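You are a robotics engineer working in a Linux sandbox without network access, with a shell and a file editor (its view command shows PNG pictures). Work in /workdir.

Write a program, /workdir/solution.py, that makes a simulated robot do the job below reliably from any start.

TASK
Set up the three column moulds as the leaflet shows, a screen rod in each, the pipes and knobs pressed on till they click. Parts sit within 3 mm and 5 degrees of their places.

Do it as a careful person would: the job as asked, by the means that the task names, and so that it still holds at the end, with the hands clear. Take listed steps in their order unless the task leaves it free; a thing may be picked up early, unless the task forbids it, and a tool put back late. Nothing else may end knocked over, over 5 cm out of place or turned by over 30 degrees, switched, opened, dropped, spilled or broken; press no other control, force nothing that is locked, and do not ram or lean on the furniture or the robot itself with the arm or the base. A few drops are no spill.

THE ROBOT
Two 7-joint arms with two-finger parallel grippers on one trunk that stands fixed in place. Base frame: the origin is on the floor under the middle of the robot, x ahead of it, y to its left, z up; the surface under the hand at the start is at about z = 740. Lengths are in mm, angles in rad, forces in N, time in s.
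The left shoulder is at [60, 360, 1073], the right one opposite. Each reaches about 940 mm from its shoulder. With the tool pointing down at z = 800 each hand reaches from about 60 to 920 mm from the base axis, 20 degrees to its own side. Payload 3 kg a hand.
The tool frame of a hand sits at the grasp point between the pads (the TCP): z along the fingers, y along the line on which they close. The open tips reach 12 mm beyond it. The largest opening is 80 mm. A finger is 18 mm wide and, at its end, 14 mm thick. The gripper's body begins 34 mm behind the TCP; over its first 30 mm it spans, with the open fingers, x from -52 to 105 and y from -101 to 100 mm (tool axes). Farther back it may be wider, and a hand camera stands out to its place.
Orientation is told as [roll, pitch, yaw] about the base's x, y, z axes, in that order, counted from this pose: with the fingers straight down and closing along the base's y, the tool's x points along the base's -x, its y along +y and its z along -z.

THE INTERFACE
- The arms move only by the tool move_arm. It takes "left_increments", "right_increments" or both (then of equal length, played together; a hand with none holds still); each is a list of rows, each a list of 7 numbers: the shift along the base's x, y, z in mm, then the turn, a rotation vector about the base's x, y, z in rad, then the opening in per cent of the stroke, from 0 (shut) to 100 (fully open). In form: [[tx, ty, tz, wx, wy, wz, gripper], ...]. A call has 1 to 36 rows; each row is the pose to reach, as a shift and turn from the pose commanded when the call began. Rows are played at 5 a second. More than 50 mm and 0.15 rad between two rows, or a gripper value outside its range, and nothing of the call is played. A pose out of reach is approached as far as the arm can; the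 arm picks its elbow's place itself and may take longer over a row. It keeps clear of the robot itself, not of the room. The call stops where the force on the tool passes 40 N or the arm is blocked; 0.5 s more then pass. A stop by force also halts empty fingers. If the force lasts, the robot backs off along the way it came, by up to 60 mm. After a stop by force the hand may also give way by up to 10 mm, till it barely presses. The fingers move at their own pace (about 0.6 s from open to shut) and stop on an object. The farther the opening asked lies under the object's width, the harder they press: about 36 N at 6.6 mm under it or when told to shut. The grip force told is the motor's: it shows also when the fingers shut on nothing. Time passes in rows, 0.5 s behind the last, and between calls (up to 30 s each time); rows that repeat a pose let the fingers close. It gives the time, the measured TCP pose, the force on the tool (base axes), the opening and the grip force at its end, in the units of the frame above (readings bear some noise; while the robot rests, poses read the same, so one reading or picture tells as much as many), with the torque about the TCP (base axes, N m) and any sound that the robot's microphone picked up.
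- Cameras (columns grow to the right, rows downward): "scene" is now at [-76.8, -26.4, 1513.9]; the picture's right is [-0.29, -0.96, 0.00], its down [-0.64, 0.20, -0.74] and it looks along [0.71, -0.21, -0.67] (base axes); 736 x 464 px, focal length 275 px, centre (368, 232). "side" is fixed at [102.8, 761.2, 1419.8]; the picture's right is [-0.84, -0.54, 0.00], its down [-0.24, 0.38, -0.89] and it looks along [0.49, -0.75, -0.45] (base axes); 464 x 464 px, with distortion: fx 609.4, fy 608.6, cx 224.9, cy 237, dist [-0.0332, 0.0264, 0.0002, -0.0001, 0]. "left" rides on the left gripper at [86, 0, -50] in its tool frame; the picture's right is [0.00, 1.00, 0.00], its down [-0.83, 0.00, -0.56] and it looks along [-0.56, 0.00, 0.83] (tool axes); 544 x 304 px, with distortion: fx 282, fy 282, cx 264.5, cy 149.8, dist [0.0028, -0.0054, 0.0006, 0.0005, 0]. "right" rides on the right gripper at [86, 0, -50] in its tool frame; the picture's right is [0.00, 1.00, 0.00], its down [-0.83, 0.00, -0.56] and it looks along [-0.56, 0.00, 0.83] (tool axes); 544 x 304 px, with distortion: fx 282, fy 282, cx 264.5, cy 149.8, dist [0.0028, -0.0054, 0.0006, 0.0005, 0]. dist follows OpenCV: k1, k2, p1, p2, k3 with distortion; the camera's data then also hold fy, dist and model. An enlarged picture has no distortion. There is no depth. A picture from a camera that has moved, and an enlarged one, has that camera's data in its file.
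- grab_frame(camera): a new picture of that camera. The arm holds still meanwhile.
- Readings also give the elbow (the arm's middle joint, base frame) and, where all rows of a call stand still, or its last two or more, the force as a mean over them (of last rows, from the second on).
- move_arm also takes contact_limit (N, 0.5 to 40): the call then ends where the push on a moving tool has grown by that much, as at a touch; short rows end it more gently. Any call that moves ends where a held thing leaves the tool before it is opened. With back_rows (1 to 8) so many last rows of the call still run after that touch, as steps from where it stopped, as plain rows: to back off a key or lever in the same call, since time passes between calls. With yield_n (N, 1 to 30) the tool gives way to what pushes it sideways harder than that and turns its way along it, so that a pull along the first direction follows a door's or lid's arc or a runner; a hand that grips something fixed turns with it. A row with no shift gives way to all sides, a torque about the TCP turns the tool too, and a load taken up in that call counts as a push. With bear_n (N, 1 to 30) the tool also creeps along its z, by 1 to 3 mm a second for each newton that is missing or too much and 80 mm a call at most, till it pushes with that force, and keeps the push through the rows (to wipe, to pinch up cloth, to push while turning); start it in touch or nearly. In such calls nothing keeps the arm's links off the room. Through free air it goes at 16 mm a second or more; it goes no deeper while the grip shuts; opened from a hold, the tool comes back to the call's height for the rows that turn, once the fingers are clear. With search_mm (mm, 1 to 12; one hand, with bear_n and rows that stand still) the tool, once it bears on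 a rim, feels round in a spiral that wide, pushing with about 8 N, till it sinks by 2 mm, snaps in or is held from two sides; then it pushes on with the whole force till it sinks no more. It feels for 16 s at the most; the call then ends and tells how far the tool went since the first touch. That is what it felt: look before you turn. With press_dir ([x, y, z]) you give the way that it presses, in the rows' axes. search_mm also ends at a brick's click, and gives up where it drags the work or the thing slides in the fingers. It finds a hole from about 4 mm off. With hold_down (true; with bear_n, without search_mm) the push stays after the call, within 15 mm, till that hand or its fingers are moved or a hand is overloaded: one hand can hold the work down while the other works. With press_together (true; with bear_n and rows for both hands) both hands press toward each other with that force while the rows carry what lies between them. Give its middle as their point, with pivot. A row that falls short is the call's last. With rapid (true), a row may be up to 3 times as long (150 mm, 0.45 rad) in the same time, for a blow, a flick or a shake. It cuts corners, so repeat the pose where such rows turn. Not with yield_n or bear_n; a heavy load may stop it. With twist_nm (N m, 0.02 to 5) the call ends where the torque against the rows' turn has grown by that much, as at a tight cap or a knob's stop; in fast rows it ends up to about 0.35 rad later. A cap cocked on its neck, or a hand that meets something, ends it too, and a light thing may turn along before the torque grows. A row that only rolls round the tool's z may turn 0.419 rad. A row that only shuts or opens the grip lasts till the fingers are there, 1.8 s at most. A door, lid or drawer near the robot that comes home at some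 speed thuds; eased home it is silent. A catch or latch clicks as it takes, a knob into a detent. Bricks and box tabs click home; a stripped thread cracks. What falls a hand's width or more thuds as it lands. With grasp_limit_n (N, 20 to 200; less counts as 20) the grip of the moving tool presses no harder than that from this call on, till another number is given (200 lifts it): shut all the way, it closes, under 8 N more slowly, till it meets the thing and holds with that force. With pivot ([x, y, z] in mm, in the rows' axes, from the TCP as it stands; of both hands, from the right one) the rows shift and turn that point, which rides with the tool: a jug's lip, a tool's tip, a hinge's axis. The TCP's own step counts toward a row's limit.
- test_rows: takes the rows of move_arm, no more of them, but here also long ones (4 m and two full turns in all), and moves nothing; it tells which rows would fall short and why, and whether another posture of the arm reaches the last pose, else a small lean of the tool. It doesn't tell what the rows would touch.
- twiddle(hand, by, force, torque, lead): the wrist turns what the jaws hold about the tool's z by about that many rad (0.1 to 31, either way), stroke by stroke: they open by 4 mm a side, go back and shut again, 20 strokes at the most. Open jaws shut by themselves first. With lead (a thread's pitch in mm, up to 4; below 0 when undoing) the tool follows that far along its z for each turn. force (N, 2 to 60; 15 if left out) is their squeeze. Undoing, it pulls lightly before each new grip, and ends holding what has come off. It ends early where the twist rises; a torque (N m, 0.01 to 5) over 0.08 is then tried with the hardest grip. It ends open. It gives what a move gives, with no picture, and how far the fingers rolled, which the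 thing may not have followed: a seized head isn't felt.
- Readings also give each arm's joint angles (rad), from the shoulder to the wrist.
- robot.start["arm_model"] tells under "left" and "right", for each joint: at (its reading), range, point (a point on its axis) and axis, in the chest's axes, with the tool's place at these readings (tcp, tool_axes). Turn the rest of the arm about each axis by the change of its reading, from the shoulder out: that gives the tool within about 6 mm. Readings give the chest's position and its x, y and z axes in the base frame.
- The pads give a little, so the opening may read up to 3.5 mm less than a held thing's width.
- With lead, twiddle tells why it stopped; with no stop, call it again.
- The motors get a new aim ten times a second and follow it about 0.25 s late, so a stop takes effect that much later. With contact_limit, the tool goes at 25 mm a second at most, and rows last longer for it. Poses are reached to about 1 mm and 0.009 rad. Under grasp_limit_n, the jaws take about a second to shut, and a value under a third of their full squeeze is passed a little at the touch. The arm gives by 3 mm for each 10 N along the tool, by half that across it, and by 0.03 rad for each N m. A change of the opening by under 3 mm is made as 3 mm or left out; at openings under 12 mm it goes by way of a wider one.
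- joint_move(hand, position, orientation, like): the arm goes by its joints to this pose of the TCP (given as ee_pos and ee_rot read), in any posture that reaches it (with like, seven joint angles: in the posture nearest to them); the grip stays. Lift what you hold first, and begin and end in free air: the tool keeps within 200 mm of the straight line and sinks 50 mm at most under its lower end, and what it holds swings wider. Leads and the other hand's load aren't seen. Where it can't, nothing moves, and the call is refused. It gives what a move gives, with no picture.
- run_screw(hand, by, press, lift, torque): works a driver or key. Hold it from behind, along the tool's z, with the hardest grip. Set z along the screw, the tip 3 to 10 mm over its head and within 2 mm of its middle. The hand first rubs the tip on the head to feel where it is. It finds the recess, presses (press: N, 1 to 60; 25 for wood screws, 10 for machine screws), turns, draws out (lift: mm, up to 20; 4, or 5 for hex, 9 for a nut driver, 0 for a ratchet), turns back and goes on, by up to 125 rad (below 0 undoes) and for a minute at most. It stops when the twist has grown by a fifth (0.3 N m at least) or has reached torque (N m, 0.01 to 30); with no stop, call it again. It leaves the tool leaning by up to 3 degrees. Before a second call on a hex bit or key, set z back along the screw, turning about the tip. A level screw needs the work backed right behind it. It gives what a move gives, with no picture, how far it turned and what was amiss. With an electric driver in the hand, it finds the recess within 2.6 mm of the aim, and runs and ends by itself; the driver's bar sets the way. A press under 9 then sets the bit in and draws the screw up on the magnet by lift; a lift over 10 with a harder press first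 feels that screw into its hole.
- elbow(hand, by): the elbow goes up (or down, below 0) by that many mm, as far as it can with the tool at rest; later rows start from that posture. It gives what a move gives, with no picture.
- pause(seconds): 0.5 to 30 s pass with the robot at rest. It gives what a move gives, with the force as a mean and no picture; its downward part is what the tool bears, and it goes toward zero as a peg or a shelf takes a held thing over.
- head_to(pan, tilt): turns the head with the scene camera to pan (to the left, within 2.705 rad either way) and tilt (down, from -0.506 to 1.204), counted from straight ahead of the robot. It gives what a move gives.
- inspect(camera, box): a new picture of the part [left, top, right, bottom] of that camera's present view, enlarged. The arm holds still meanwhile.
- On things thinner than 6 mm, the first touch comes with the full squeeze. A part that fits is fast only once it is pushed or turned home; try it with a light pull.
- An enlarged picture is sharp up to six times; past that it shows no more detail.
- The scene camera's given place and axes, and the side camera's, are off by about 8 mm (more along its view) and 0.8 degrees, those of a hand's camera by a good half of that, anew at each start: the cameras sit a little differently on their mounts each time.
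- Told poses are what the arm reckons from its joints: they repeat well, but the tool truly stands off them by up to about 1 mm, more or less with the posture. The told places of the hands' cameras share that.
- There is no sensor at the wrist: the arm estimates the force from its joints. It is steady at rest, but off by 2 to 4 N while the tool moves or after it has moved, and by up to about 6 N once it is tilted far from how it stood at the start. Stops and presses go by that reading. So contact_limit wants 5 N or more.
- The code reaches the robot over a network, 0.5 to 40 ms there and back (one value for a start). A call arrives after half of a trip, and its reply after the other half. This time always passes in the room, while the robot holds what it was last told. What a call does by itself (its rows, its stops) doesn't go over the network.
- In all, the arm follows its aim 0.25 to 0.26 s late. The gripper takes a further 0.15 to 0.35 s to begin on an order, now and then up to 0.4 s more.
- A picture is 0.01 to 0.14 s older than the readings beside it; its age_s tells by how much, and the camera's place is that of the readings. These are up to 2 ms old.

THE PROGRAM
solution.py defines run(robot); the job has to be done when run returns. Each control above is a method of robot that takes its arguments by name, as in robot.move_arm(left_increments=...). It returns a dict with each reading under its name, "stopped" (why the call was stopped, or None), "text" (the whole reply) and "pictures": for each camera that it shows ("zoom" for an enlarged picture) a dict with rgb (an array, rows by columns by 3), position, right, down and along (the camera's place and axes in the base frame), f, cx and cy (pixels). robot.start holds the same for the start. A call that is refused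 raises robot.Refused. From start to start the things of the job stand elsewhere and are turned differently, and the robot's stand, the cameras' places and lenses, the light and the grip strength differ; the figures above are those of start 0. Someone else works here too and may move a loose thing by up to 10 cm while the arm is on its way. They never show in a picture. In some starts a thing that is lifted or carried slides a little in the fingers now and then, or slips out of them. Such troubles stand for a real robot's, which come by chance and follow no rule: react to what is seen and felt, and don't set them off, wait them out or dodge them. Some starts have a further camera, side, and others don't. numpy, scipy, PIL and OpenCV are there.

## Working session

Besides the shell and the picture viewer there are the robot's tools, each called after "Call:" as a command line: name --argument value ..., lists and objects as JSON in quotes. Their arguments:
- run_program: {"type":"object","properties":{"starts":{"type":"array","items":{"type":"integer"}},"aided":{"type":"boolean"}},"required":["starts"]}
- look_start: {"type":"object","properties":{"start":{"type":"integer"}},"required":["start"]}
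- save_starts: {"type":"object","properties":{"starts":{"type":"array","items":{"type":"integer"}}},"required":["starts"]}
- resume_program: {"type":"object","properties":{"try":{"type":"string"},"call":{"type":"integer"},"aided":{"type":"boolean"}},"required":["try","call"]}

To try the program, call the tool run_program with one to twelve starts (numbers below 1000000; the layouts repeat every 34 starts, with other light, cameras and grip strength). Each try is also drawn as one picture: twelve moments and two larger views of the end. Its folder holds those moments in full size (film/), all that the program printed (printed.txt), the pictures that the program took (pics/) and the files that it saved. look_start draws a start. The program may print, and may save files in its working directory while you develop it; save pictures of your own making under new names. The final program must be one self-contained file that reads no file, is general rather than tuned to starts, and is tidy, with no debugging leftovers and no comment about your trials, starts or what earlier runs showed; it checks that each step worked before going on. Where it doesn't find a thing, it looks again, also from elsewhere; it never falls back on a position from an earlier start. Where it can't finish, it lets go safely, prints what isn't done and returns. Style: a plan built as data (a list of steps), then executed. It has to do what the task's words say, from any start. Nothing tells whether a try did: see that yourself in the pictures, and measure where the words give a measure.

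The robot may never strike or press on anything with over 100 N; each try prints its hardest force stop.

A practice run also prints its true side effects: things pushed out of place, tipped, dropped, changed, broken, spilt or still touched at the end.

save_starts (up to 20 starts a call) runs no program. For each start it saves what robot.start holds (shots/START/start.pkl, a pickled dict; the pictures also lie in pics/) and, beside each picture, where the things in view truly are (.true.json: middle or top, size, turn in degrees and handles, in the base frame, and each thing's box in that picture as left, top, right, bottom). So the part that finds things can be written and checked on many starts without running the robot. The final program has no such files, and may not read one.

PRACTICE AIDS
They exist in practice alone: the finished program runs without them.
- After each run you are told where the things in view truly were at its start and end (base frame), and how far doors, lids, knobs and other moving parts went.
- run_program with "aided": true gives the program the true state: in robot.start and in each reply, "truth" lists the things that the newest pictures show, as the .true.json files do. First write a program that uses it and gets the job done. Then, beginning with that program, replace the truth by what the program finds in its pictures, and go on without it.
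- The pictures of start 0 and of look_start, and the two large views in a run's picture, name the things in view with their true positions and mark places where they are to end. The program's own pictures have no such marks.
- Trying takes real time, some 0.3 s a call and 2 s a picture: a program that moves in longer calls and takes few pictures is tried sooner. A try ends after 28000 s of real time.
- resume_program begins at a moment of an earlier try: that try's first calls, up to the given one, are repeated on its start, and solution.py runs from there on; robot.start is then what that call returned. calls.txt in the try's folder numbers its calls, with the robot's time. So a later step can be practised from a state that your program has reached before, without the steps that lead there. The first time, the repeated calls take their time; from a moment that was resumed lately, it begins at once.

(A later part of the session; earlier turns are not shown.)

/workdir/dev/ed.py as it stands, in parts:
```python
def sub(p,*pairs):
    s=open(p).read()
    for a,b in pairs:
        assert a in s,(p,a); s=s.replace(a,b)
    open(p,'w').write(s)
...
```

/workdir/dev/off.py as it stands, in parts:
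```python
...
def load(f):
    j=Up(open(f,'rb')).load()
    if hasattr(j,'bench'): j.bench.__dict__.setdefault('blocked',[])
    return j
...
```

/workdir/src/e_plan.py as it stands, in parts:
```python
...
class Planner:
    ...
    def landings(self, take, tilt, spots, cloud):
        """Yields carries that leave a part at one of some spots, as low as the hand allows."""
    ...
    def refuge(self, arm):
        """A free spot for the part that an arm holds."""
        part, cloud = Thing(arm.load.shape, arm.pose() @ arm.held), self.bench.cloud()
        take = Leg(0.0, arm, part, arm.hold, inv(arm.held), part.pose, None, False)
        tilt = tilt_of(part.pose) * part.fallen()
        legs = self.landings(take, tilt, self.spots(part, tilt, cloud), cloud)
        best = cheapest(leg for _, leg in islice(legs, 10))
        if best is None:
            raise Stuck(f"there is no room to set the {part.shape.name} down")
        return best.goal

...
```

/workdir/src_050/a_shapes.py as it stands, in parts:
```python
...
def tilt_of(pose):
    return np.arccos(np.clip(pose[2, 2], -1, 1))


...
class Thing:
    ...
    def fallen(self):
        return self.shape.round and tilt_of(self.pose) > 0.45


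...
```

Call:
resume_program --try "043_start249" --call 77

```text
start 249: the program ran to its end; ended at 144 s after 12 calls; force stops 0; side effects: none; picture: runs/051_start249/film.png
truly, at the start (base frame, mm): foot bung middle [636.0, 33.0, 757.0], turned -92.0 degrees; flower screen rod middle [612.0, -456.0, 811.0], turned -69.0 degrees; guide lid middle [654.0, -614.0, 750.0], turned -90.0 degrees; foot bung middle [738.0, -11.0, 757.0], turned -93.0 degrees; flower screen rod middle [716.0, -515.0, 811.0], turned -100.0 degrees; guide lid middle [731.0, -635.0, 750.0], turned -94.0 degrees; foot bung middle [869.0, -6.0, 757.0], turned -109.0 degrees; flower screen rod middle [846.0, -482.0, 811.0], turned -109.0 degrees; guide lid middle [817.0, -659.0, 750.0], turned -107.0 degrees; pipe yoke middle [739.0, -312.0, 745.0], turned -80.0 degrees; mould pipe middle [595.0, -133.0, 795.0], turned -1.0 degrees; pull knob middle [609.0, -233.0, 751.0], turned -16.0 degrees; mould pipe middle [670.0, -107.0, 795.0], turned 16.0 degrees; pull knob middle [653.0, -240.0, 751.0], turned -1.0 degrees; mould pipe middle [882.0, -104.0, 795.0], turned 3.0 degrees; pull knob middle [645.0, -363.0, 751.0], turned -21.0 degrees
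truly, at the end (base frame, mm): foot bung middle [825.0, -230.0, 765.0], turned -104.0 degrees; flower screen rod middle [612.0, -456.0, 811.0], turned -69.0 degrees; guide lid middle [654.0, -614.0, 750.0], turned -90.0 degrees; foot bung middle [825.0, -310.0, 765.0], turned -147.0 degrees; flower screen rod middle [716.0, -515.0, 811.0], turned -100.0 degrees; guide lid middle [731.0, -635.0, 750.0], turned -94.0 degrees; foot bung middle [600.0, -16.0, 757.0], turned -114.0 degrees; flower screen rod middle [846.0, -482.0, 811.0], turned -109.0 degrees; guide lid middle [817.0, -659.0, 750.0], turned -107.0 degrees; pipe yoke middle [739.0, -312.0, 745.0], turned -80.0 degrees; mould pipe middle [595.0, -133.0, 795.0], turned -1.0 degrees; pull knob middle [609.0, -233.0, 751.0], turned -16.0 degrees; mould pipe middle [670.0, -107.0, 795.0], turned 16.0 degrees; pull knob middle [653.0, -240.0, 751.0], turned -1.0 degrees; mould pipe middle [882.0, -104.0, 795.0], turned 3.0 degrees; pull knob middle [645.0, -363.0, 751.0], turned -21.0 degrees
q [ 1.15  0.73 -0.83  1.72 -1.96 -0.49 -0.87] [597.97 -15.67 912.72] [2761. -743.  863.]
q [-0.21 -0.49  0.03  2.48  0.02  1.15 -0.2 ] [ 449.97  430.03 1100.22] [   -3. -3142.     6.] False
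   0     0 PRINT q [ 1.15  0.73 -0.83  1.72 -1.96 -0.49 -0.87] [597.97 -15.67 912.72] [2761. -743.  863.]
   1   133       !  ['SHORT left hand out of reach, approached as far as the arm can: row 6 (row 6: joint 5, 6 at its end (1 is at the shoulder); short by 12.0 mm and 0.1
   2   134       !  ['SHORT left hand out of reach, approached as far as the arm can: row 1 (row 1: joint 5, 6 at its end (1 is at the shoulder); short by 42.0 mm and 0.0
   3   135       !  ['SHORT left hand out of reach, approached as far as the arm can: row 1 (row 1: joint 5, 6 at its end (1 is at the shoulder); short by 42.0 mm and 0.0
   4   135       !  ['SHORT left hand out of reach, approached as far as the arm can: row 1 (row 1: joint 5, 6 at its end (1 is at the shoulder); short by 42.0 mm and 0.0
   5   136       !  ['SHORT left hand out of reach, approached as far as the arm can: row 1 (row 1: joint 5, 6 at its end (1 is at the shoulder); short by 42.0 mm and 0.0
   6   137       !  ['SHORT left hand out of reach, approached as far as the arm can: row 1 (row 1: joint 5, 6 at its end (1 is at the shoulder); short by 42.0 mm and 0.0
   7   138       !  ['SHORT left hand out of reach, approached as far as the arm can: row 1 (row 1: joint 5, 6 at its end (1 is at the shoulder); short by 42.0 mm and 0.0
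   8   138       !  ['SHORT left hand out of reach, approached as far as the arm can: row 1 (row 1: joint 5, 6 at its end (1 is at the shoulder); short by 44.0 mm and 0.0
   9   139       !  ['SHORT left hand out of reach, approached as far as the arm can: row 1 (row 1: joint 5, 6 at its end (1 is at the shoulder); short by 44.0 mm and 0.0
  10   144    UNTWIST left [ 1.23  0.67 -0.81  1.64 -2.85 -0.57  0.45] > [-0.21 -0.49  0.03  2.48  0.02  1.15 -0.2 ] tool moved [-126.   379.5  159.4]
  10   144 PRINT q [-0.21 -0.49  0.03  2.48  0.02  1.15 -0.2 ] [ 449.97  430.03 1100.22] [   -3. -3142.     6.] False
```

```bash
cd /workdir; python - <<'E'
import sys; sys.path.insert(0,'dev')
from ed import sub
sub('src/e_plan.py',("""        tilt = tilt_of(part.pose) * part.fallen()
        legs = self.landings(take, tilt""","""        tilt = tilt_of(part.pose) * (part.fallen() and arm.load.fallen())
        legs = self.landings(take, tilt"""))
E
python build.py dev
```

```text
2009 lines
```

Call:
run_program --starts '[136,249,82,84,229,30,33,70,176,78,32,77]' --aided true

```text
start 136: the program ran to its end; ended at 576 s after 362 calls; force stops 0; side effects: none; picture: runs/052_start136/film.png
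truly, at the start (base frame, mm): foot bung middle [619.0, 35.0, 757.0], turned -112.0 degrees; flower screen rod middle [631.0, -514.0, 811.0], turned -110.0 degrees; guide lid middle [641.0, -611.0, 750.0], turned -61.0 degrees; foot bung middle [737.0, -23.0, 757.0], turned -91.0 degrees; flower screen rod middle [727.0, -518.0, 811.0], turned -84.0 degrees; guide lid middle [754.0, -614.0, 750.0], turned -88.0 degrees; foot bung middle [885.0, 38.0, 757.0], turned -83.0 degrees; flower screen rod middle [814.0, -512.0, 811.0], turned -106.0 degrees; guide lid middle [830.0, -626.0, 750.0], turned -91.0 degrees; pipe yoke middle [692.0, -325.0, 745.0], turned -85.0 degrees; mould pipe middle [641.0, -87.0, 795.0], turned 27.0 degrees; pull knob middle [608.0, -211.0, 751.0], turned 18.0 degrees; mould pipe middle [727.0, -110.0, 795.0], turned 2.0 degrees; pull knob middle [598.0, -280.0, 751.0], turned -6.0 degrees; mould pipe middle [847.0, -107.0, 795.0], turned 19.0 degrees; pull knob middle [612.0, -373.0, 751.0], turned -5.0 degrees
truly, at the end (base frame, mm): foot bung middle [825.0, -231.0, 765.0], turned -133.0 degrees; flower screen rod middle [824.0, -231.0, 853.0], turned -89.0 degrees; guide lid middle [825.0, -231.0, 882.0], turned -66.0 degrees; foot bung middle [826.0, -311.0, 765.0], turned -84.0 degrees; flower screen rod middle [826.0, -311.0, 853.0], turned -70.0 degrees; guide lid middle [826.0, -311.0, 882.0], turned -67.0 degrees; foot bung middle [825.0, -390.0, 765.0], turned -160.0 degrees; flower screen rod middle [824.0, -389.0, 853.0], turned -61.0 degrees; guide lid middle [825.0, -389.0, 882.0], turned -112.0 degrees; pipe yoke middle [825.0, -310.0, 835.0], turned -90.0 degrees; mould pipe middle [826.0, -311.0, 825.0], turned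 59.0 degrees; pull knob middle [826.0, -311.0, 923.0], turned -15.0 degrees; mould pipe middle [825.0, -231.0, 825.0], turned 33.0 degrees; pull knob middle [824.0, -389.0, 923.0], turned -15.0 degrees; mould pipe middle [825.0, -390.0, 825.0], turned 25.0 degrees; pull knob middle [824.0, -231.0, 923.0], turned -1.0 degrees
Trying again, as the lid left the fingers.
END placed 16 real 919 s cpu 55

start 249: the program ran to its end; ended at 543 s after 357 calls; force stops 0; side effects: none; picture: runs/052_start249/film.png
truly, at the start (base frame, mm): foot bung middle [636.0, 33.0, 757.0], turned -92.0 degrees; flower screen rod middle [612.0, -456.0, 811.0], turned -69.0 degrees; guide lid middle [654.0, -614.0, 750.0], turned -90.0 degrees; foot bung middle [738.0, -11.0, 757.0], turned -93.0 degrees; flower screen rod middle [716.0, -515.0, 811.0], turned -100.0 degrees; guide lid middle [731.0, -635.0, 750.0], turned -94.0 degrees; foot bung middle [869.0, -6.0, 757.0], turned -109.0 degrees; flower screen rod middle [846.0, -482.0, 811.0], turned -109.0 degrees; guide lid middle [817.0, -659.0, 750.0], turned -107.0 degrees; pipe yoke middle [739.0, -312.0, 745.0], turned -80.0 degrees; mould pipe middle [595.0, -133.0, 795.0], turned -1.0 degrees; pull knob middle [609.0, -233.0, 751.0], turned -16.0 degrees; mould pipe middle [670.0, -107.0, 795.0], turned 16.0 degrees; pull knob middle [653.0, -240.0, 751.0], turned -1.0 degrees; mould pipe middle [882.0, -104.0, 795.0], turned 3.0 degrees; pull knob middle [645.0, -363.0, 751.0], turned -21.0 degrees
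truly, at the end (base frame, mm): foot bung middle [826.0, -229.0, 765.0], turned -105.0 degrees; flower screen rod middle [826.0, -230.0, 853.0], turned -53.0 degrees; guide lid middle [824.0, -389.0, 882.0], turned -143.0 degrees; foot bung middle [826.0, -310.0, 765.0], turned -153.0 degrees; flower screen rod middle [826.0, -310.0, 853.0], turned -83.0 degrees; guide lid middle [826.0, -230.0, 882.0], turned -75.0 degrees; foot bung middle [825.0, -389.0, 765.0], turned -122.0 degrees; flower screen rod middle [824.0, -389.0, 853.0], turned -58.0 degrees; guide lid middle [826.0, -310.0, 882.0], turned -52.0 degrees; pipe yoke middle [825.0, -310.0, 835.0], turned -90.0 degrees; mould pipe middle [826.0, -229.0, 825.0], turned 28.0 degrees; pull knob middle [824.0, -389.0, 923.0], turned -29.0 degrees; mould pipe middle [826.0, -310.0, 825.0], turned 49.0 degrees; pull knob middle [826.0, -310.0, 923.0], turned 5.0 degrees; mould pipe middle [825.0, -389.0, 825.0], turned 43.0 degrees; pull knob middle [826.0, -230.0, 923.0], turned -11.0 degrees
END placed 16 real 841 s cpu 39

start 82: the program ran to its end; ended at 567 s after 372 calls; force stops 0; side effects: none; picture: runs/052_start82/film.png
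truly, at the start (base frame, mm): foot bung middle [604.0, -1.0, 757.0], turned -91.0 degrees; flower screen rod middle [634.0, -522.0, 811.0], turned -98.0 degrees; guide lid middle [615.0, -607.0, 750.0], turned -64.0 degrees; foot bung middle [714.0, -24.0, 757.0], turned -82.0 degrees; flower screen rod middle [735.0, -520.0, 811.0], turned -90.0 degrees; guide lid middle [735.0, -603.0, 750.0], turned -114.0 degrees; foot bung middle [869.0, 22.0, 757.0], turned -63.0 degrees; flower screen rod middle [820.0, -483.0, 811.0], turned -113.0 degrees; guide lid middle [824.0, -630.0, 750.0], turned -68.0 degrees; pipe yoke middle [703.0, -337.0, 745.0], turned -101.0 degrees; mould pipe middle [601.0, -150.0, 795.0], turned 6.0 degrees; pull knob middle [611.0, -229.0, 751.0], turned -12.0 degrees; mould pipe middle [692.0, -127.0, 795.0], turned -5.0 degrees; pull knob middle [582.0, -314.0, 751.0], turned -7.0 degrees; mould pipe middle [840.0, -114.0, 795.0], turned 6.0 degrees; pull knob middle [595.0, -437.0, 751.0], turned -25.0 degrees
truly, at the end (base frame, mm): foot bung middle [826.0, -229.0, 765.0], turned -88.0 degrees; flower screen rod middle [825.0, -230.0, 853.0], turned -76.0 degrees; guide lid middle [825.0, -389.0, 882.0], turned -117.0 degrees; foot bung middle [825.0, -311.0, 765.0], turned -168.0 degrees; flower screen rod middle [825.0, -311.0, 853.0], turned -69.0 degrees; guide lid middle [825.0, -311.0, 882.0], turned -114.0 degrees; foot bung middle [824.0, -390.0, 765.0], turned -157.0 degrees; flower screen rod middle [824.0, -389.0, 853.0], turned -22.0 degrees; guide lid middle [825.0, -230.0, 882.0], turned -50.0 degrees; pipe yoke middle [825.0, -310.0, 835.0], turned -90.0 degrees; mould pipe middle [826.0, -229.0, 825.0], turned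 41.0 degrees; pull knob middle [825.0, -311.0, 923.0], turned -26.0 degrees; mould pipe middle [825.0, -311.0, 825.0], turned 35.0 degrees; pull knob middle [824.0, -389.0, 923.0], turned -10.0 degrees; mould pipe middle [824.0, -390.0, 825.0], turned 16.0 degrees; pull knob middle [825.0, -230.0, 923.0], turned -10.0 degrees
END placed 16 real 883 s cpu 41

start 84: the program ran to its end; ended at 565 s after 373 calls; force stops 0; side effects: none; picture: runs/052_start84/film.png
truly, at the start (base frame, mm): foot bung middle [655.0, 12.0, 757.0], turned -71.0 degrees; flower screen rod middle [626.0, -460.0, 811.0], turned -110.0 degrees; guide lid middle [637.0, -630.0, 750.0], turned -107.0 degrees; foot bung middle [736.0, 25.0, 757.0], turned -92.0 degrees; flower screen rod middle [689.0, -527.0, 811.0], turned -93.0 degrees; guide lid middle [747.0, -600.0, 750.0], turned -97.0 degrees; foot bung middle [874.0, -1.0, 757.0], turned -104.0 degrees; flower screen rod middle [857.0, -520.0, 811.0], turned -92.0 degrees; guide lid middle [852.0, -611.0, 750.0], turned -104.0 degrees; pipe yoke middle [740.0, -321.0, 745.0], turned -84.0 degrees; mould pipe middle [621.0, -72.0, 795.0], turned -8.0 degrees; pull knob middle [598.0, -263.0, 751.0], turned 21.0 degrees; mould pipe middle [712.0, -103.0, 795.0], turned 18.0 degrees; pull knob middle [663.0, -329.0, 751.0], turned -15.0 degrees; mould pipe middle [804.0, -105.0, 795.0], turned -30.0 degrees; pull knob middle [594.0, -335.0, 751.0], turned -24.0 degrees
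truly, at the end (base frame, mm): foot bung middle [825.0, -310.0, 765.0], turned 43.0 degrees; flower screen rod middle [824.0, -230.0, 853.0], turned -95.0 degrees; guide lid middle [824.0, -230.0, 882.0], turned -113.0 degrees; foot bung middle [825.0, -230.0, 765.0], turned -115.0 degrees; flower screen rod middle [825.0, -310.0, 853.0], turned -76.0 degrees; guide lid middle [825.0, -310.0, 882.0], turned -71.0 degrees; foot bung middle [825.0, -390.0, 765.0], turned -141.0 degrees; flower screen rod middle [824.0, -391.0, 853.0], turned -70.0 degrees; guide lid middle [825.0, -391.0, 882.0], turned -127.0 degrees; pipe yoke middle [825.0, -311.0, 835.0], turned -90.0 degrees; mould pipe middle [825.0, -310.0, 825.0], turned 25.0 degrees; pull knob middle [825.0, -310.0, 923.0], turned -14.0 degrees; mould pipe middle [825.0, -230.0, 825.0], turned 47.0 degrees; pull knob middle [824.0, -230.0, 923.0], turned -8.0 degrees; mould pipe middle [825.0, -390.0, 825.0], turned -62.0 degrees; pull knob middle [825.0, -391.0, 923.0], turned -23.0 degrees
END placed 16 real 912 s cpu 44

start 229: the program ran to its end; ended at 569 s after 371 calls; force stops 1, the hardest at 40 N; side effects: none; picture: runs/052_start229/film.png
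truly, at the start (base frame, mm): foot bung middle [605.0, -20.0, 757.0], turned -89.0 degrees; flower screen rod middle [635.0, -455.0, 811.0], turned -97.0 degrees; guide lid middle [621.0, -605.0, 750.0], turned -90.0 degrees; foot bung middle [711.0, -25.0, 757.0], turned -103.0 degrees; flower screen rod middle [765.0, -535.0, 811.0], turned -103.0 degrees; guide lid middle [732.0, -632.0, 750.0], turned -67.0 degrees; foot bung middle [801.0, 8.0, 757.0], turned -72.0 degrees; flower screen rod middle [830.0, -485.0, 811.0], turned -88.0 degrees; guide lid middle [896.0, -652.0, 750.0], turned -78.0 degrees; pipe yoke middle [723.0, -339.0, 745.0], turned -83.0 degrees; mould pipe middle [651.0, -117.0, 795.0], turned 30.0 degrees; pull knob middle [633.0, -233.0, 751.0], turned 19.0 degrees; mould pipe middle [750.0, -115.0, 795.0], turned -7.0 degrees; pull knob middle [588.0, -298.0, 751.0], turned -3.0 degrees; mould pipe middle [874.0, -119.0, 795.0], turned -20.0 degrees; pull knob middle [632.0, -296.0, 751.0], turned -21.0 degrees
truly, at the end (base frame, mm): foot bung middle [824.0, -229.0, 765.0], turned -14.0 degrees; flower screen rod middle [825.0, -230.0, 853.0], turned -82.0 degrees; guide lid middle [825.0, -311.0, 882.0], turned -101.0 degrees; foot bung middle [825.0, -311.0, 765.0], turned 11.0 degrees; flower screen rod middle [824.0, -311.0, 853.0], turned -94.0 degrees; guide lid middle [824.0, -229.0, 882.0], turned -55.0 degrees; foot bung middle [825.0, -389.0, 765.0], turned 140.0 degrees; flower screen rod middle [825.0, -390.0, 853.0], turned -13.0 degrees; guide lid middle [825.0, -389.0, 882.0], turned -166.0 degrees; pipe yoke middle [824.0, -310.0, 835.0], turned -90.0 degrees; mould pipe middle [825.0, -311.0, 825.0], turned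 62.0 degrees; pull knob middle [825.0, -390.0, 923.0], turned 20.0 degrees; mould pipe middle [824.0, -229.0, 825.0], turned 26.0 degrees; pull knob middle [825.0, -230.0, 923.0], turned -3.0 degrees; mould pipe middle [825.0, -389.0, 825.0], turned 14.0 degrees; pull knob middle [824.0, -311.0, 923.0], turned -28.0 degrees
Trying again, as a part is not where it was.
END placed 16 real 923 s cpu 47

start 30: the program ran to its end; ended at 514 s after 346 calls; force stops 0; side effects: none; picture: runs/052_start30/film.png
truly, at the start (base frame, mm): foot bung middle [609.0, 8.0, 757.0], turned -113.0 degrees; flower screen rod middle [605.0, -437.0, 811.0], turned -82.0 degrees; guide lid middle [638.0, -661.0, 750.0], turned -102.0 degrees; foot bung middle [738.0, -12.0, 757.0], turned -91.0 degrees; flower screen rod middle [705.0, -541.0, 811.0], turned -99.0 degrees; guide lid middle [742.0, -614.0, 750.0], turned -83.0 degrees; foot bung middle [842.0, 5.0, 757.0], turned -84.0 degrees; flower screen rod middle [816.0, -488.0, 811.0], turned -60.0 degrees; guide lid middle [820.0, -608.0, 750.0], turned -96.0 degrees; pipe yoke middle [729.0, -297.0, 745.0], turned -78.0 degrees; mould pipe middle [616.0, -175.0, 795.0], turned 1.0 degrees; pull knob middle [615.0, -262.0, 751.0], turned 20.0 degrees; mould pipe middle [674.0, -105.0, 795.0], turned -18.0 degrees; pull knob middle [620.0, -316.0, 751.0], turned 27.0 degrees; mould pipe middle [875.0, -81.0, 795.0], turned 28.0 degrees; pull knob middle [617.0, -365.0, 751.0], turned 11.0 degrees
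truly, at the end (base frame, mm): foot bung middle [825.0, -231.0, 765.0], turned -149.0 degrees; flower screen rod middle [824.0, -231.0, 853.0], turned -68.0 degrees; guide lid middle [825.0, -310.0, 882.0], turned -84.0 degrees; foot bung middle [824.0, -311.0, 765.0], turned -148.0 degrees; flower screen rod middle [824.0, -311.0, 853.0], turned -82.0 degrees; guide lid middle [824.0, -231.0, 882.0], turned -38.0 degrees; foot bung middle [826.0, -390.0, 765.0], turned -139.0 degrees; flower screen rod middle [825.0, -390.0, 853.0], turned -133.0 degrees; guide lid middle [825.0, -390.0, 882.0], turned -165.0 degrees; pipe yoke middle [825.0, -311.0, 835.0], turned -90.0 degrees; mould pipe middle [824.0, -311.0, 825.0], turned 38.0 degrees; pull knob middle [824.0, -231.0, 923.0], turned -41.0 degrees; mould pipe middle [825.0, -231.0, 825.0], turned 10.0 degrees; pull knob middle [824.0, -311.0, 923.0], turned -40.0 degrees; mould pipe middle [826.0, -390.0, 825.0], turned 53.0 degrees; pull knob middle [825.0, -390.0, 923.0], turned 12.0 degrees
END placed 16 real 831 s cpu 41

start 33: the program ran to its end; ended at 629 s after 427 calls; force stops 0; side effects: none; picture: runs/052_start33/film.png
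truly, at the start (base frame, mm): foot bung middle [625.0, 0.0, 757.0], turned -86.0 degrees; flower screen rod middle [617.0, -483.0, 811.0], turned -116.0 degrees; guide lid middle [726.0, -699.0, 750.0], turned -70.0 degrees; foot bung middle [707.0, 28.0, 757.0], turned -88.0 degrees; flower screen rod middle [738.0, -490.0, 811.0], turned -91.0 degrees; guide lid middle [743.0, -608.0, 750.0], turned -84.0 degrees; foot bung middle [846.0, -17.0, 757.0], turned -102.0 degrees; flower screen rod middle [813.0, -487.0, 811.0], turned -99.0 degrees; guide lid middle [839.0, -634.0, 750.0], turned -77.0 degrees; pipe yoke middle [698.0, -301.0, 745.0], turned -90.0 degrees; mould pipe middle [606.0, -177.0, 795.0], turned -17.0 degrees; pull knob middle [614.0, -263.0, 751.0], turned 30.0 degrees; mould pipe middle [736.0, -93.0, 795.0], turned 31.0 degrees; pull knob middle [606.0, -325.0, 751.0], turned -15.0 degrees; mould pipe middle [849.0, -129.0, 795.0], turned 18.0 degrees; pull knob middle [588.0, -380.0, 751.0], turned 12.0 degrees
truly, at the end (base frame, mm): foot bung middle [826.0, -231.0, 765.0], turned -56.0 degrees; flower screen rod middle [825.0, -230.0, 853.0], turned -94.0 degrees; guide lid middle [825.0, -391.0, 882.0], turned -47.0 degrees; foot bung middle [825.0, -311.0, 765.0], turned -119.0 degrees; flower screen rod middle [824.0, -310.0, 853.0], turned -84.0 degrees; guide lid middle [826.0, -230.0, 882.0], turned -83.0 degrees; foot bung middle [826.0, -390.0, 765.0], turned 142.0 degrees; flower screen rod middle [825.0, -391.0, 853.0], turned -174.0 degrees; guide lid middle [825.0, -310.0, 882.0], turned -24.0 degrees; pipe yoke middle [826.0, -311.0, 835.0], turned -90.0 degrees; mould pipe middle [826.0, -390.0, 825.0], turned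 -79.0 degrees; pull knob middle [825.0, -391.0, 923.0], turned 4.0 degrees; mould pipe middle [825.0, -311.0, 825.0], turned 69.0 degrees; pull knob middle [825.0, -230.0, 923.0], turned -50.0 degrees; mould pipe middle [826.0, -231.0, 825.0], turned 41.0 degrees; pull knob middle [824.0, -310.0, 923.0], turned 15.0 degrees
END placed 16 real 971 s cpu 53

start 70: the program ran to its end; ended at 506 s after 337 calls; force stops 0; side effects: none; picture: runs/052_start70/film.png
truly, at the start (base frame, mm): foot bung middle [643.0, -3.0, 757.0], turned -66.0 degrees; flower screen rod middle [650.0, -484.0, 811.0], turned -107.0 degrees; guide lid middle [644.0, -663.0, 750.0], turned -102.0 degrees; foot bung middle [733.0, 26.0, 757.0], turned -101.0 degrees; flower screen rod middle [706.0, -553.0, 811.0], turned -104.0 degrees; guide lid middle [744.0, -631.0, 750.0], turned -82.0 degrees; foot bung middle [839.0, -3.0, 757.0], turned -105.0 degrees; flower screen rod middle [829.0, -488.0, 811.0], turned -106.0 degrees; guide lid middle [823.0, -586.0, 750.0], turned -93.0 degrees; pipe yoke middle [733.0, -341.0, 745.0], turned -88.0 degrees; mould pipe middle [611.0, -170.0, 795.0], turned 4.0 degrees; pull knob middle [702.0, -169.0, 751.0], turned -16.0 degrees; mould pipe middle [754.0, -95.0, 795.0], turned 24.0 degrees; pull knob middle [612.0, -284.0, 751.0], turned -11.0 degrees; mould pipe middle [861.0, -137.0, 795.0], turned -14.0 degrees; pull knob middle [586.0, -373.0, 751.0], turned 9.0 degrees
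truly, at the end (base frame, mm): foot bung middle [825.0, -231.0, 765.0], turned -131.0 degrees; flower screen rod middle [824.0, -312.0, 853.0], turned -100.0 degrees; guide lid middle [824.0, -390.0, 882.0], turned -96.0 degrees; foot bung middle [825.0, -311.0, 765.0], turned -141.0 degrees; flower screen rod middle [824.0, -231.0, 853.0], turned -82.0 degrees; guide lid middle [824.0, -311.0, 882.0], turned -91.0 degrees; foot bung middle [825.0, -390.0, 765.0], turned 131.0 degrees; flower screen rod middle [824.0, -390.0, 853.0], turned -38.0 degrees; guide lid middle [824.0, -231.0, 882.0], turned -43.0 degrees; pipe yoke middle [825.0, -311.0, 835.0], turned -90.0 degrees; mould pipe middle [825.0, -231.0, 825.0], turned 33.0 degrees; pull knob middle [824.0, -231.0, 923.0], turned -25.0 degrees; mould pipe middle [825.0, -311.0, 825.0], turned 82.0 degrees; pull knob middle [824.0, -312.0, 923.0], turned -10.0 degrees; mould pipe middle [825.0, -390.0, 825.0], turned 17.0 degrees; pull knob middle [824.0, -390.0, 923.0], turned 8.0 degrees
END placed 16 real 832 s cpu 36

start 176: the program ran to its end; ended at 567 s after 359 calls; force stops 0; side effects: none; picture: runs/052_start176/film.png
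truly, at the start (base frame, mm): foot bung middle [614.0, 10.0, 757.0], turned -59.0 degrees; flower screen rod middle [637.0, -464.0, 811.0], turned -85.0 degrees; guide lid middle [659.0, -673.0, 750.0], turned -91.0 degrees; foot bung middle [745.0, 3.0, 757.0], turned -105.0 degrees; flower screen rod middle [737.0, -536.0, 811.0], turned -90.0 degrees; guide lid middle [634.0, -588.0, 750.0], turned -83.0 degrees; foot bung middle [866.0, -14.0, 757.0], turned -69.0 degrees; flower screen rod middle [815.0, -489.0, 811.0], turned -116.0 degrees; guide lid middle [814.0, -651.0, 750.0], turned -90.0 degrees; pipe yoke middle [714.0, -339.0, 745.0], turned -87.0 degrees; mould pipe middle [650.0, -75.0, 795.0], turned 9.0 degrees; pull knob middle [643.0, -233.0, 751.0], turned 32.0 degrees; mould pipe middle [727.0, -111.0, 795.0], turned 2.0 degrees; pull knob middle [630.0, -293.0, 751.0], turned 20.0 degrees; mould pipe middle [860.0, -113.0, 795.0], turned 27.0 degrees; pull knob middle [602.0, -347.0, 751.0], turned -5.0 degrees
truly, at the end (base frame, mm): foot bung middle [824.0, -231.0, 765.0], turned -171.0 degrees; flower screen rod middle [825.0, -311.0, 853.0], turned -78.0 degrees; guide lid middle [825.0, -310.0, 882.0], turned -73.0 degrees; foot bung middle [825.0, -310.0, 765.0], turned 133.0 degrees; flower screen rod middle [824.0, -231.0, 853.0], turned -68.0 degrees; guide lid middle [824.0, -391.0, 882.0], turned -140.0 degrees; foot bung middle [825.0, -391.0, 765.0], turned -141.0 degrees; flower screen rod middle [824.0, -391.0, 853.0], turned 177.0 degrees; guide lid middle [824.0, -231.0, 882.0], turned -30.0 degrees; pipe yoke middle [824.0, -311.0, 835.0], turned -90.0 degrees; mould pipe middle [825.0, -310.0, 825.0], turned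 36.0 degrees; pull knob middle [825.0, -311.0, 923.0], turned -5.0 degrees; mould pipe middle [824.0, -231.0, 825.0], turned 48.0 degrees; pull knob middle [824.0, -391.0, 923.0], turned 15.0 degrees; mould pipe middle [825.0, -391.0, 825.0], turned 59.0 degrees; pull knob middle [824.0, -231.0, 923.0], turned -23.0 degrees
END placed 16 real 897 s cpu 57

start 78: the program ran to its end; ended at 556 s after 366 calls; force stops 1, the hardest at 40 N; side effects: none; picture: runs/052_start78/film.png
truly, at the start (base frame, mm): foot bung middle [630.0, 16.0, 757.0], turned -69.0 degrees; flower screen rod middle [611.0, -507.0, 811.0], turned -104.0 degrees; guide lid middle [752.0, -692.0, 750.0], turned -95.0 degrees; foot bung middle [724.0, -31.0, 757.0], turned -88.0 degrees; flower screen rod middle [640.0, -438.0, 811.0], turned -109.0 degrees; guide lid middle [655.0, -600.0, 750.0], turned -60.0 degrees; foot bung middle [868.0, 18.0, 757.0], turned -82.0 degrees; flower screen rod middle [756.0, -501.0, 811.0], turned -104.0 degrees; guide lid middle [833.0, -630.0, 750.0], turned -111.0 degrees; pipe yoke middle [723.0, -308.0, 745.0], turned -89.0 degrees; mould pipe middle [612.0, -98.0, 795.0], turned 6.0 degrees; pull knob middle [589.0, -265.0, 751.0], turned -24.0 degrees; mould pipe middle [735.0, -109.0, 795.0], turned -16.0 degrees; pull knob middle [645.0, -233.0, 751.0], turned -12.0 degrees; mould pipe middle [869.0, -63.0, 795.0], turned -32.0 degrees; pull knob middle [622.0, -329.0, 751.0], turned 17.0 degrees
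truly, at the end (base frame, mm): foot bung middle [825.0, -230.0, 765.0], turned -69.0 degrees; flower screen rod middle [824.0, -389.0, 853.0], turned -89.0 degrees; guide lid middle [825.0, -389.0, 882.0], turned -73.0 degrees; foot bung middle [825.0, -310.0, 765.0], turned -25.0 degrees; flower screen rod middle [824.0, -309.0, 853.0], turned -122.0 degrees; guide lid middle [825.0, -310.0, 882.0], turned -64.0 degrees; foot bung middle [825.0, -390.0, 765.0], turned -176.0 degrees; flower screen rod middle [824.0, -230.0, 853.0], turned -104.0 degrees; guide lid middle [824.0, -230.0, 882.0], turned -65.0 degrees; pipe yoke middle [825.0, -311.0, 835.0], turned -90.0 degrees; mould pipe middle [825.0, -230.0, 825.0], turned 39.0 degrees; pull knob middle [824.0, -389.0, 923.0], turned -30.0 degrees; mould pipe middle [825.0, -310.0, 825.0], turned 42.0 degrees; pull knob middle [824.0, -230.0, 923.0], turned -16.0 degrees; mould pipe middle [825.0, -390.0, 825.0], turned 24.0 degrees; pull knob middle [824.0, -309.0, 923.0], turned 34.0 degrees
END placed 16 real 866 s cpu 39

start 32: the program ran to its end; ended at 526 s after 353 calls; force stops 0; side effects: none; picture: runs/052_start32/film.png
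truly, at the start (base frame, mm): foot bung middle [631.0, 45.0, 757.0], turned -103.0 degrees; flower screen rod middle [604.0, -494.0, 811.0], turned -94.0 degrees; guide lid middle [617.0, -635.0, 750.0], turned -124.0 degrees; foot bung middle [722.0, 22.0, 757.0], turned -81.0 degrees; flower screen rod middle [759.0, -516.0, 811.0], turned -88.0 degrees; guide lid middle [713.0, -655.0, 750.0], turned -81.0 degrees; foot bung middle [841.0, -26.0, 757.0], turned -102.0 degrees; flower screen rod middle [828.0, -554.0, 811.0], turned -82.0 degrees; guide lid middle [862.0, -645.0, 750.0], turned -68.0 degrees; pipe yoke middle [703.0, -319.0, 745.0], turned -97.0 degrees; mould pipe middle [631.0, -44.0, 795.0], turned 5.0 degrees; pull knob middle [597.0, -256.0, 751.0], turned 18.0 degrees; mould pipe middle [635.0, -116.0, 795.0], turned -3.0 degrees; pull knob middle [605.0, -202.0, 751.0], turned -28.0 degrees; mould pipe middle [801.0, -103.0, 795.0], turned 11.0 degrees; pull knob middle [616.0, -377.0, 751.0], turned 14.0 degrees
truly, at the end (base frame, mm): foot bung middle [825.0, -310.0, 765.0], turned -117.0 degrees; flower screen rod middle [823.0, -230.0, 853.0], turned -72.0 degrees; guide lid middle [825.0, -310.0, 882.0], turned -136.0 degrees; foot bung middle [825.0, -230.0, 765.0], turned -111.0 degrees; guide lid middle [824.0, -230.0, 882.0], turned -28.0 degrees; foot bung middle [825.0, -390.0, 765.0], turned 152.0 degrees; flower screen rod middle [824.0, -390.0, 853.0], turned -67.0 degrees; guide lid middle [825.0, -390.0, 882.0], turned -104.0 degrees; pipe yoke middle [825.0, -310.0, 835.0], turned -90.0 degrees; mould pipe middle [825.0, -310.0, 825.0], turned -11.0 degrees; pull knob middle [824.0, -390.0, 923.0], turned 6.0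 degrees; mould pipe middle [825.0, -390.0, 825.0], turned -58.0 degrees; pull knob middle [824.0, -310.0, 923.0], turned -80.0 degrees; mould pipe middle [825.0, -230.0, 825.0], turned 22.0 degrees; pull knob middle [823.0, -230.0, 923.0], turned 23.0 degrees; brown mailer front wall middle [620.0, 470.0, 741.0], turned to 0.0 degrees (shut 90.0, open 0.0)
truly, parts that move: brown mailer front wall turns from 90 (shut) to 0 (open) degrees: 0 at the start, 0 to 0 on the way, 0 at the end
END placed 16 real 841 s cpu 39

start 77: the program ran to its end; ended at 628 s after 397 calls; force stops 0; side effects: none; picture: runs/052_start77/film.png
truly, at the start (base frame, mm): foot bung middle [627.0, 11.0, 757.0], turned -76.0 degrees; flower screen rod middle [625.0, -507.0, 811.0], turned -83.0 degrees; guide lid middle [642.0, -613.0, 750.0], turned -92.0 degrees; foot bung middle [744.0, -12.0, 757.0], turned -98.0 degrees; flower screen rod middle [708.0, -518.0, 811.0], turned -100.0 degrees; guide lid middle [727.0, -610.0, 750.0], turned -76.0 degrees; foot bung middle [836.0, 18.0, 757.0], turned -111.0 degrees; flower screen rod middle [794.0, -520.0, 811.0], turned -99.0 degrees; guide lid middle [824.0, -603.0, 750.0], turned -92.0 degrees; pipe yoke middle [724.0, -318.0, 745.0], turned -83.0 degrees; mould pipe middle [649.0, -72.0, 795.0], turned 2.0 degrees; pull knob middle [595.0, -235.0, 751.0], turned -5.0 degrees; mould pipe middle [745.0, -106.0, 795.0], turned -5.0 degrees; pull knob middle [641.0, -221.0, 751.0], turned 19.0 degrees; mould pipe middle [816.0, -122.0, 795.0], turned 3.0 degrees; pull knob middle [588.0, -334.0, 751.0], turned -28.0 degrees
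truly, at the end (base frame, mm): foot bung middle [825.0, -230.0, 765.0], turned 47.0 degrees; flower screen rod middle [825.0, -231.0, 853.0], turned -62.0 degrees; guide lid middle [825.0, -390.0, 882.0], turned -148.0 degrees; foot bung middle [825.0, -310.0, 765.0], turned -105.0 degrees; flower screen rod middle [824.0, -310.0, 853.0], turned -83.0 degrees; guide lid middle [825.0, -310.0, 882.0], turned -81.0 degrees; foot bung middle [825.0, -390.0, 765.0], turned -172.0 degrees; flower screen rod middle [824.0, -390.0, 853.0], turned -122.0 degrees; guide lid middle [825.0, -231.0, 882.0], turned -17.0 degrees; pipe yoke middle [825.0, -310.0, 835.0], turned -90.0 degrees; mould pipe middle [825.0, -230.0, 825.0], turned 32.0 degrees; pull knob middle [825.0, -310.0, 923.0], turned -19.0 degrees; mould pipe middle [825.0, -309.0, 825.0], turned 53.0 degrees; pull knob middle [825.0, -231.0, 923.0], turned 14.0 degrees; mould pipe middle [825.0, -390.0, 825.0], turned -16.0 degrees; pull knob middle [824.0, -390.0, 923.0], turned -26.0 degrees
Trying again, as the bung has shifted in the fingers.
END placed 16 real 992 s cpu 64
```

```bash
cd /workdir; grep -h -c "" runs/052_*/log.txt | head -0; grep -E "SHORT|UNTWIST|NOGRIP|PRINT Try" runs/052_*/log.txt | cut -c1-260; for s in 229 78; do echo == $s; grep -n -B8 -A6 "its limit" runs/052_start$s/log.txt | cut -c1-300 | head -60; done
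```

```text
runs/052_start136/log.txt:   3     6    UNTWIST right [-0.79 -0.32  0.49  2.35  0.17  1.08 -0.4 ] > [-0.28 -0.28  0.02  2.35  0.    1.06 -0.27] tool moved [ 0.1 -0.3  0.1]
runs/052_start136/log.txt:  80   167    UNTWIST left [ 0.25 -0.53 -0.38  2.48 -0.21  1.16  0.  ] > [-0.21 -0.49  0.03  2.49  0.02  1.14 -0.19] tool moved [ 0.5 -0.4  0. ]
runs/052_start136/log.txt: 254   434    NOGRIP F [ 0.  -0.6 -1.1] tcp [ 754.   -613.17  894.1 ] w 0.0 aim [ 754.   -613.17  894.1 ] q [-0.43  0.67  0.08  1.64  0.23  0.56 -0.76]
runs/052_start136/log.txt: 254   434 PRINT Trying again, as the lid left the fingers.
runs/052_start176/log.txt:  81   170    UNTWIST left [ 0.16 -0.52 -0.3   2.49 -0.16  1.15 -0.03] > [-0.21 -0.49  0.03  2.49  0.01  1.14 -0.18] tool moved [0.1 0.  0.3]
runs/052_start229/log.txt: 320   504 PRINT Trying again, as a part is not where it was.
runs/052_start30/log.txt: 346   514    UNTWIST right [ 0.07 -0.29 -0.32  2.35 -0.1   1.07 -0.18] > [-0.28 -0.28  0.02  2.36  0.01  1.06 -0.27] tool moved [-0.6  0.   0. ]
runs/052_start32/log.txt:   2     4    UNTWIST left [ 0.21 -0.52 -0.35  2.48 -0.19  1.16 -0.02] > [-0.21 -0.49  0.03  2.49  0.02  1.14 -0.19] tool moved [ 0.7 -0.2 -0.5]
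runs/052_start70/log.txt: 337   506    UNTWIST right [ 0.38 -0.34 -0.61  2.35 -0.22  1.08 -0.09] > [-0.28 -0.28  0.02  2.36  0.01  1.06 -0.27] tool moved [0.8 0.9 0.5]
runs/052_start77/log.txt:  66   123 PRINT Trying again, as the bung has shifted in the fingers.
runs/052_start78/log.txt:   2     4    UNTWIST left [ 0.21 -0.52 -0.34  2.48 -0.18  1.16 -0.02] > [-0.21 -0.48  0.03  2.48  0.02  1.14 -0.19] tool moved [ 0.6 -0.3  0. ]
runs/052_start82/log.txt:   2     4    UNTWIST left [ 0.23 -0.53 -0.36  2.49 -0.2   1.16 -0.01] > [-0.21 -0.49  0.03  2.49  0.02  1.14 -0.19] tool moved [ 1.  -0.9 -0.1]
runs/052_start82/log.txt:   4     8    UNTWIST right [-0.75 -0.31  0.45  2.35  0.15  1.08 -0.39] > [-0.28 -0.28  0.02  2.35  0.    1.06 -0.27] tool moved [ 0.3  0.1 -0.4]
runs/052_start82/log.txt:  90   159    UNTWIST left [-2.4   0.71  2.36  2.46 -0.5   1.28  0.26] > [-0.21 -0.49  0.03  2.49  0.01  1.15 -0.19] tool moved [-0.1 -1.3  0.4]
runs/052_start82/log.txt: 372   567    UNTWIST right [-0.93 -0.34  0.62  2.35  0.23  1.09 -0.45] > [-0.28 -0.28  0.02  2.35  0.01  1.07 -0.27] tool moved [0.1 0.9 0. ]
runs/052_start84/log.txt:  92   170    UNTWIST left [ 0.26 -0.53 -0.39  2.48 -0.21  1.17  0.  ] > [-0.21 -0.49  0.03  2.49  0.02  1.14 -0.2 ] tool moved [0.4 0.  0.5]
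== 229
86- 153   231 fetch right yoke [ 722.  -341.1] lean 0.00 hold 31 0.0 [ 672. -136.] cost 106
87- 155   235    sight [-0.07  1.78] 1.00 0.87 true[723.0, -339.0, 745.0] tilt 0 d=[-1.07 -0.33  0.  ]
88- 157   238    sight [0.05 0.14] 0.63 0.98 true[723.0, -339.0, 745.0] tilt 0 d=[-1.03 -0.18  0.  ]
89- 159   240    lower True F [ 1.5 -2.2  2.6] tcp [ 717.6  -299.3   754.47] w 49.0
90- 160   242    held [ 0.45  0.04 -0.13] [3. 2. 4.] w 29.4 grip 36.2 q [ 0.1   0.81 -0.01  1.72  0.02  0.6  -0.05] bend 0.60
91- 162   247    inhand [ 0.32 -0.73  0.25] [-3.  8.  6.] 0.50 1.00 true[673.0, -136.0, 777.0] tilt 0 d=[-0.98 -0.09  0.27]
92- 164   249    lower True F [-0.2 -3.6  5.2] tcp [ 652.7  -100.4   754.07] w 29.4
93- 164   249    let go F [-0.2 -3.6  5.2] tcp [ 652.7  -100.4   754.07] w 29.4 bend 0.57 q [ 0.32  0.79  0.09  1.78 -0.12  0.57 -0.04]
94: 165   250       ! stopped in row 1 (right hand): the force on the tool passed its limit at 40 N (the readings are from after the stop); the commanded pose is now the measured one [] t: 250.3
95-left_ee_pos: [449.8, 430.4, 1099.2]
96-left_ee_rot: [0.0, 0.0, 0.0]
97-left_force: [1.1, 0.6, 0.3]
98-left_mean force: [0.83, 0.24, 0.02]
99-left_ft_torque: [-0.05, -0.02, -0.03]
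100-left_gripper_width: 80.0
--
110-right_gripper_force: 0.6
111-right_joint angles: [0.325, 0.787, 0.089, 1.785, -0.119, 0.571, -0.035]
112-right_elbow: [324.9, -263.0, 1237.9]
113-right joints allow a turn about the tool's z of: [2.618, -4.189]
114-chest position: [0.2, -0.1, 1072.9]
115-chest axes: [[1.0, 0.0, -0.0001], [0.0, 1.0, -0.0001], [0.0001, 0.0001, 1.0]]
116-head pan, tilt: [-0.536, 0.955]
117-stops so far: 1, the hardest at 40 N
118:stopped in row 1 (right hand): the force on the tool passed its limit at 40 N (the readings are from after the stop); the commanded pose is now the measured one
119- 167   254 fetch right yoke [ 672. -136.] lean 0.00 hold 66 0.0 final cost 53
120- 169   258    sight [0.89 0.34] 0.74 0.76 true[674.0, -136.0, 745.0] tilt 0 d=[-1.11  0.34  0.  ]
121- 171   261    sight [0.23 0.44] 0.57 0.93 true[674.0, -136.0, 745.0] tilt 0 d=[-0.88  0.78  0.  ]
122- 173   264    lower True F [ 1.7 -2.7 -0.5] tcp [ 673.2  -135.7   754.97] w 80.0
123- 174   265    held [-0.49  0.    0.37] [0. 3. 1.] w 63.7 grip 35.2 q [ 0.07  0.83  0.29  1.75 -0.36  0.62 -1.52] bend 0.59
124- 176   269    inhand [ 0.38 -0.55  0.37] [-2.  2.  1.] 0.35 0.97 true[824.0, -310.0, 910.0] tilt 0 d=[ 0.04 -0.56  0.87]
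== 78
34-  72   127    held [-0.24  0.22 -0.06] [7. 1. 0.] w 42.6 grip 30.9 q [ 0.15  1.43  0.46  0.82 -0.92  0.35 -2.62] bend 0.23
35-  74   133    inhand [-0.15  1.24  0.74] [0. 3. 1.] 0.60 1.00 true[602.0, -184.0, 793.0] tilt 0 d=[-1.88  1.5   0.66]
36-  76   135    lower True F [0.6 2.2 0.9] tcp [ 597.7 -185.7  779. ] w 42.6
37-  76   135    let go F [0.6 2.2 0.9] tcp [ 597.7 -185.7  779. ] w 42.6 bend 0.56 q [ 0.73  1.07  0.25  1.25 -1.15  0.95 -1.16]
38-  78   139 fetch right bung [ 600. -184.] lean 0.32 hold 44 0.0 final cost 41
39-  82   150    sight [ 1.71 -0.2 ] 0.93 0.99 true[601.0, -185.0, 757.0] tilt 0 d=[0.71 0.8  0.  ]
40-  84   152    sight [-0.25 -0.19] 0.84 0.99 true[601.0, -185.0, 757.0] tilt 0 d=[0.47 0.61 0.  ]
41-  86   155    lower True F [-2.  -1.9  0.7] tcp [ 601.4 -184.1  777.6] w 62.4
42:  87   156       ! stopped in row 1 (right hand): the force on the tool passed its limit at 40 N (the readings are from after the stop); the commanded pose is now the measured one [] t: 155.7
43-left_ee_pos: [450.4, 429.5, 1100.2]
44-left_ee_rot: [0.002, 0.001, 0.002]
45-left_force: [-1.3, -1.1, -0.9]
46-left_mean force: [0.14, -1.48, -0.63]
47-left_ft_torque: [0.1, -0.35, -0.03]
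48-left_gripper_width: 61.6
--
58-right_gripper_force: 0.0
59-right_joint angles: [-0.099, 0.604, 0.372, 2.166, 0.312, 0.351, -1.628]
60-right_elbow: [305.0, -353.9, 1289.0]
61-right joints allow a turn about the tool's z of: [4.189, -2.967]
62-chest position: [0.1, -0.1, 1072.8]
63-chest axes: [[1.0, 0.0, 0.0], [0.0, 1.0, 0.0], [0.0, 0.0, 1.0]]
64-head pan, tilt: [-0.314, 0.754]
65-stops so far: 1, the hardest at 40 N
66:stopped in row 1 (right hand): the force on the tool passed its limit at 40 N (the readings are from after the stop); the commanded pose is now the measured one
67-  88   157    held [ 0.14  0.33 -0.18] [ 7.  1. -6.] w 42.6 grip 30.6 q [-0.1   0.6   0.37  2.17  0.31  0.35 -1.63] bend 0.32
68-  90   165    inhand [-0.4   0.44  0.46] [-3. -2.  2.] 0.67 0.99 true[825.0, -389.0, 801.0] tilt 0 d=[ 1.36  0.04 -0.04]
69-  90   165    aim [ 0.42 -0.42  0.03] ['0.44 0.98']
70-  94   169    lined F [ 0.2  0.6 -1.4] foot [-0.71 -0.21 12.84] tilt 3 w 42.6
71-  95   170    lower True F [ 0.8 -0.7  2.4] foot [-0.51  0.19  0.54] tilt 3 w 42.6
72-  95   170    let go F [ 0.8 -0.7  2.4] foot [-0.51  0.19  0.54] tilt 3 w 42.6 bend 0.54 q [ 0.26  1.01 -0.35  1.41  0.1   0.54  0.81]
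```

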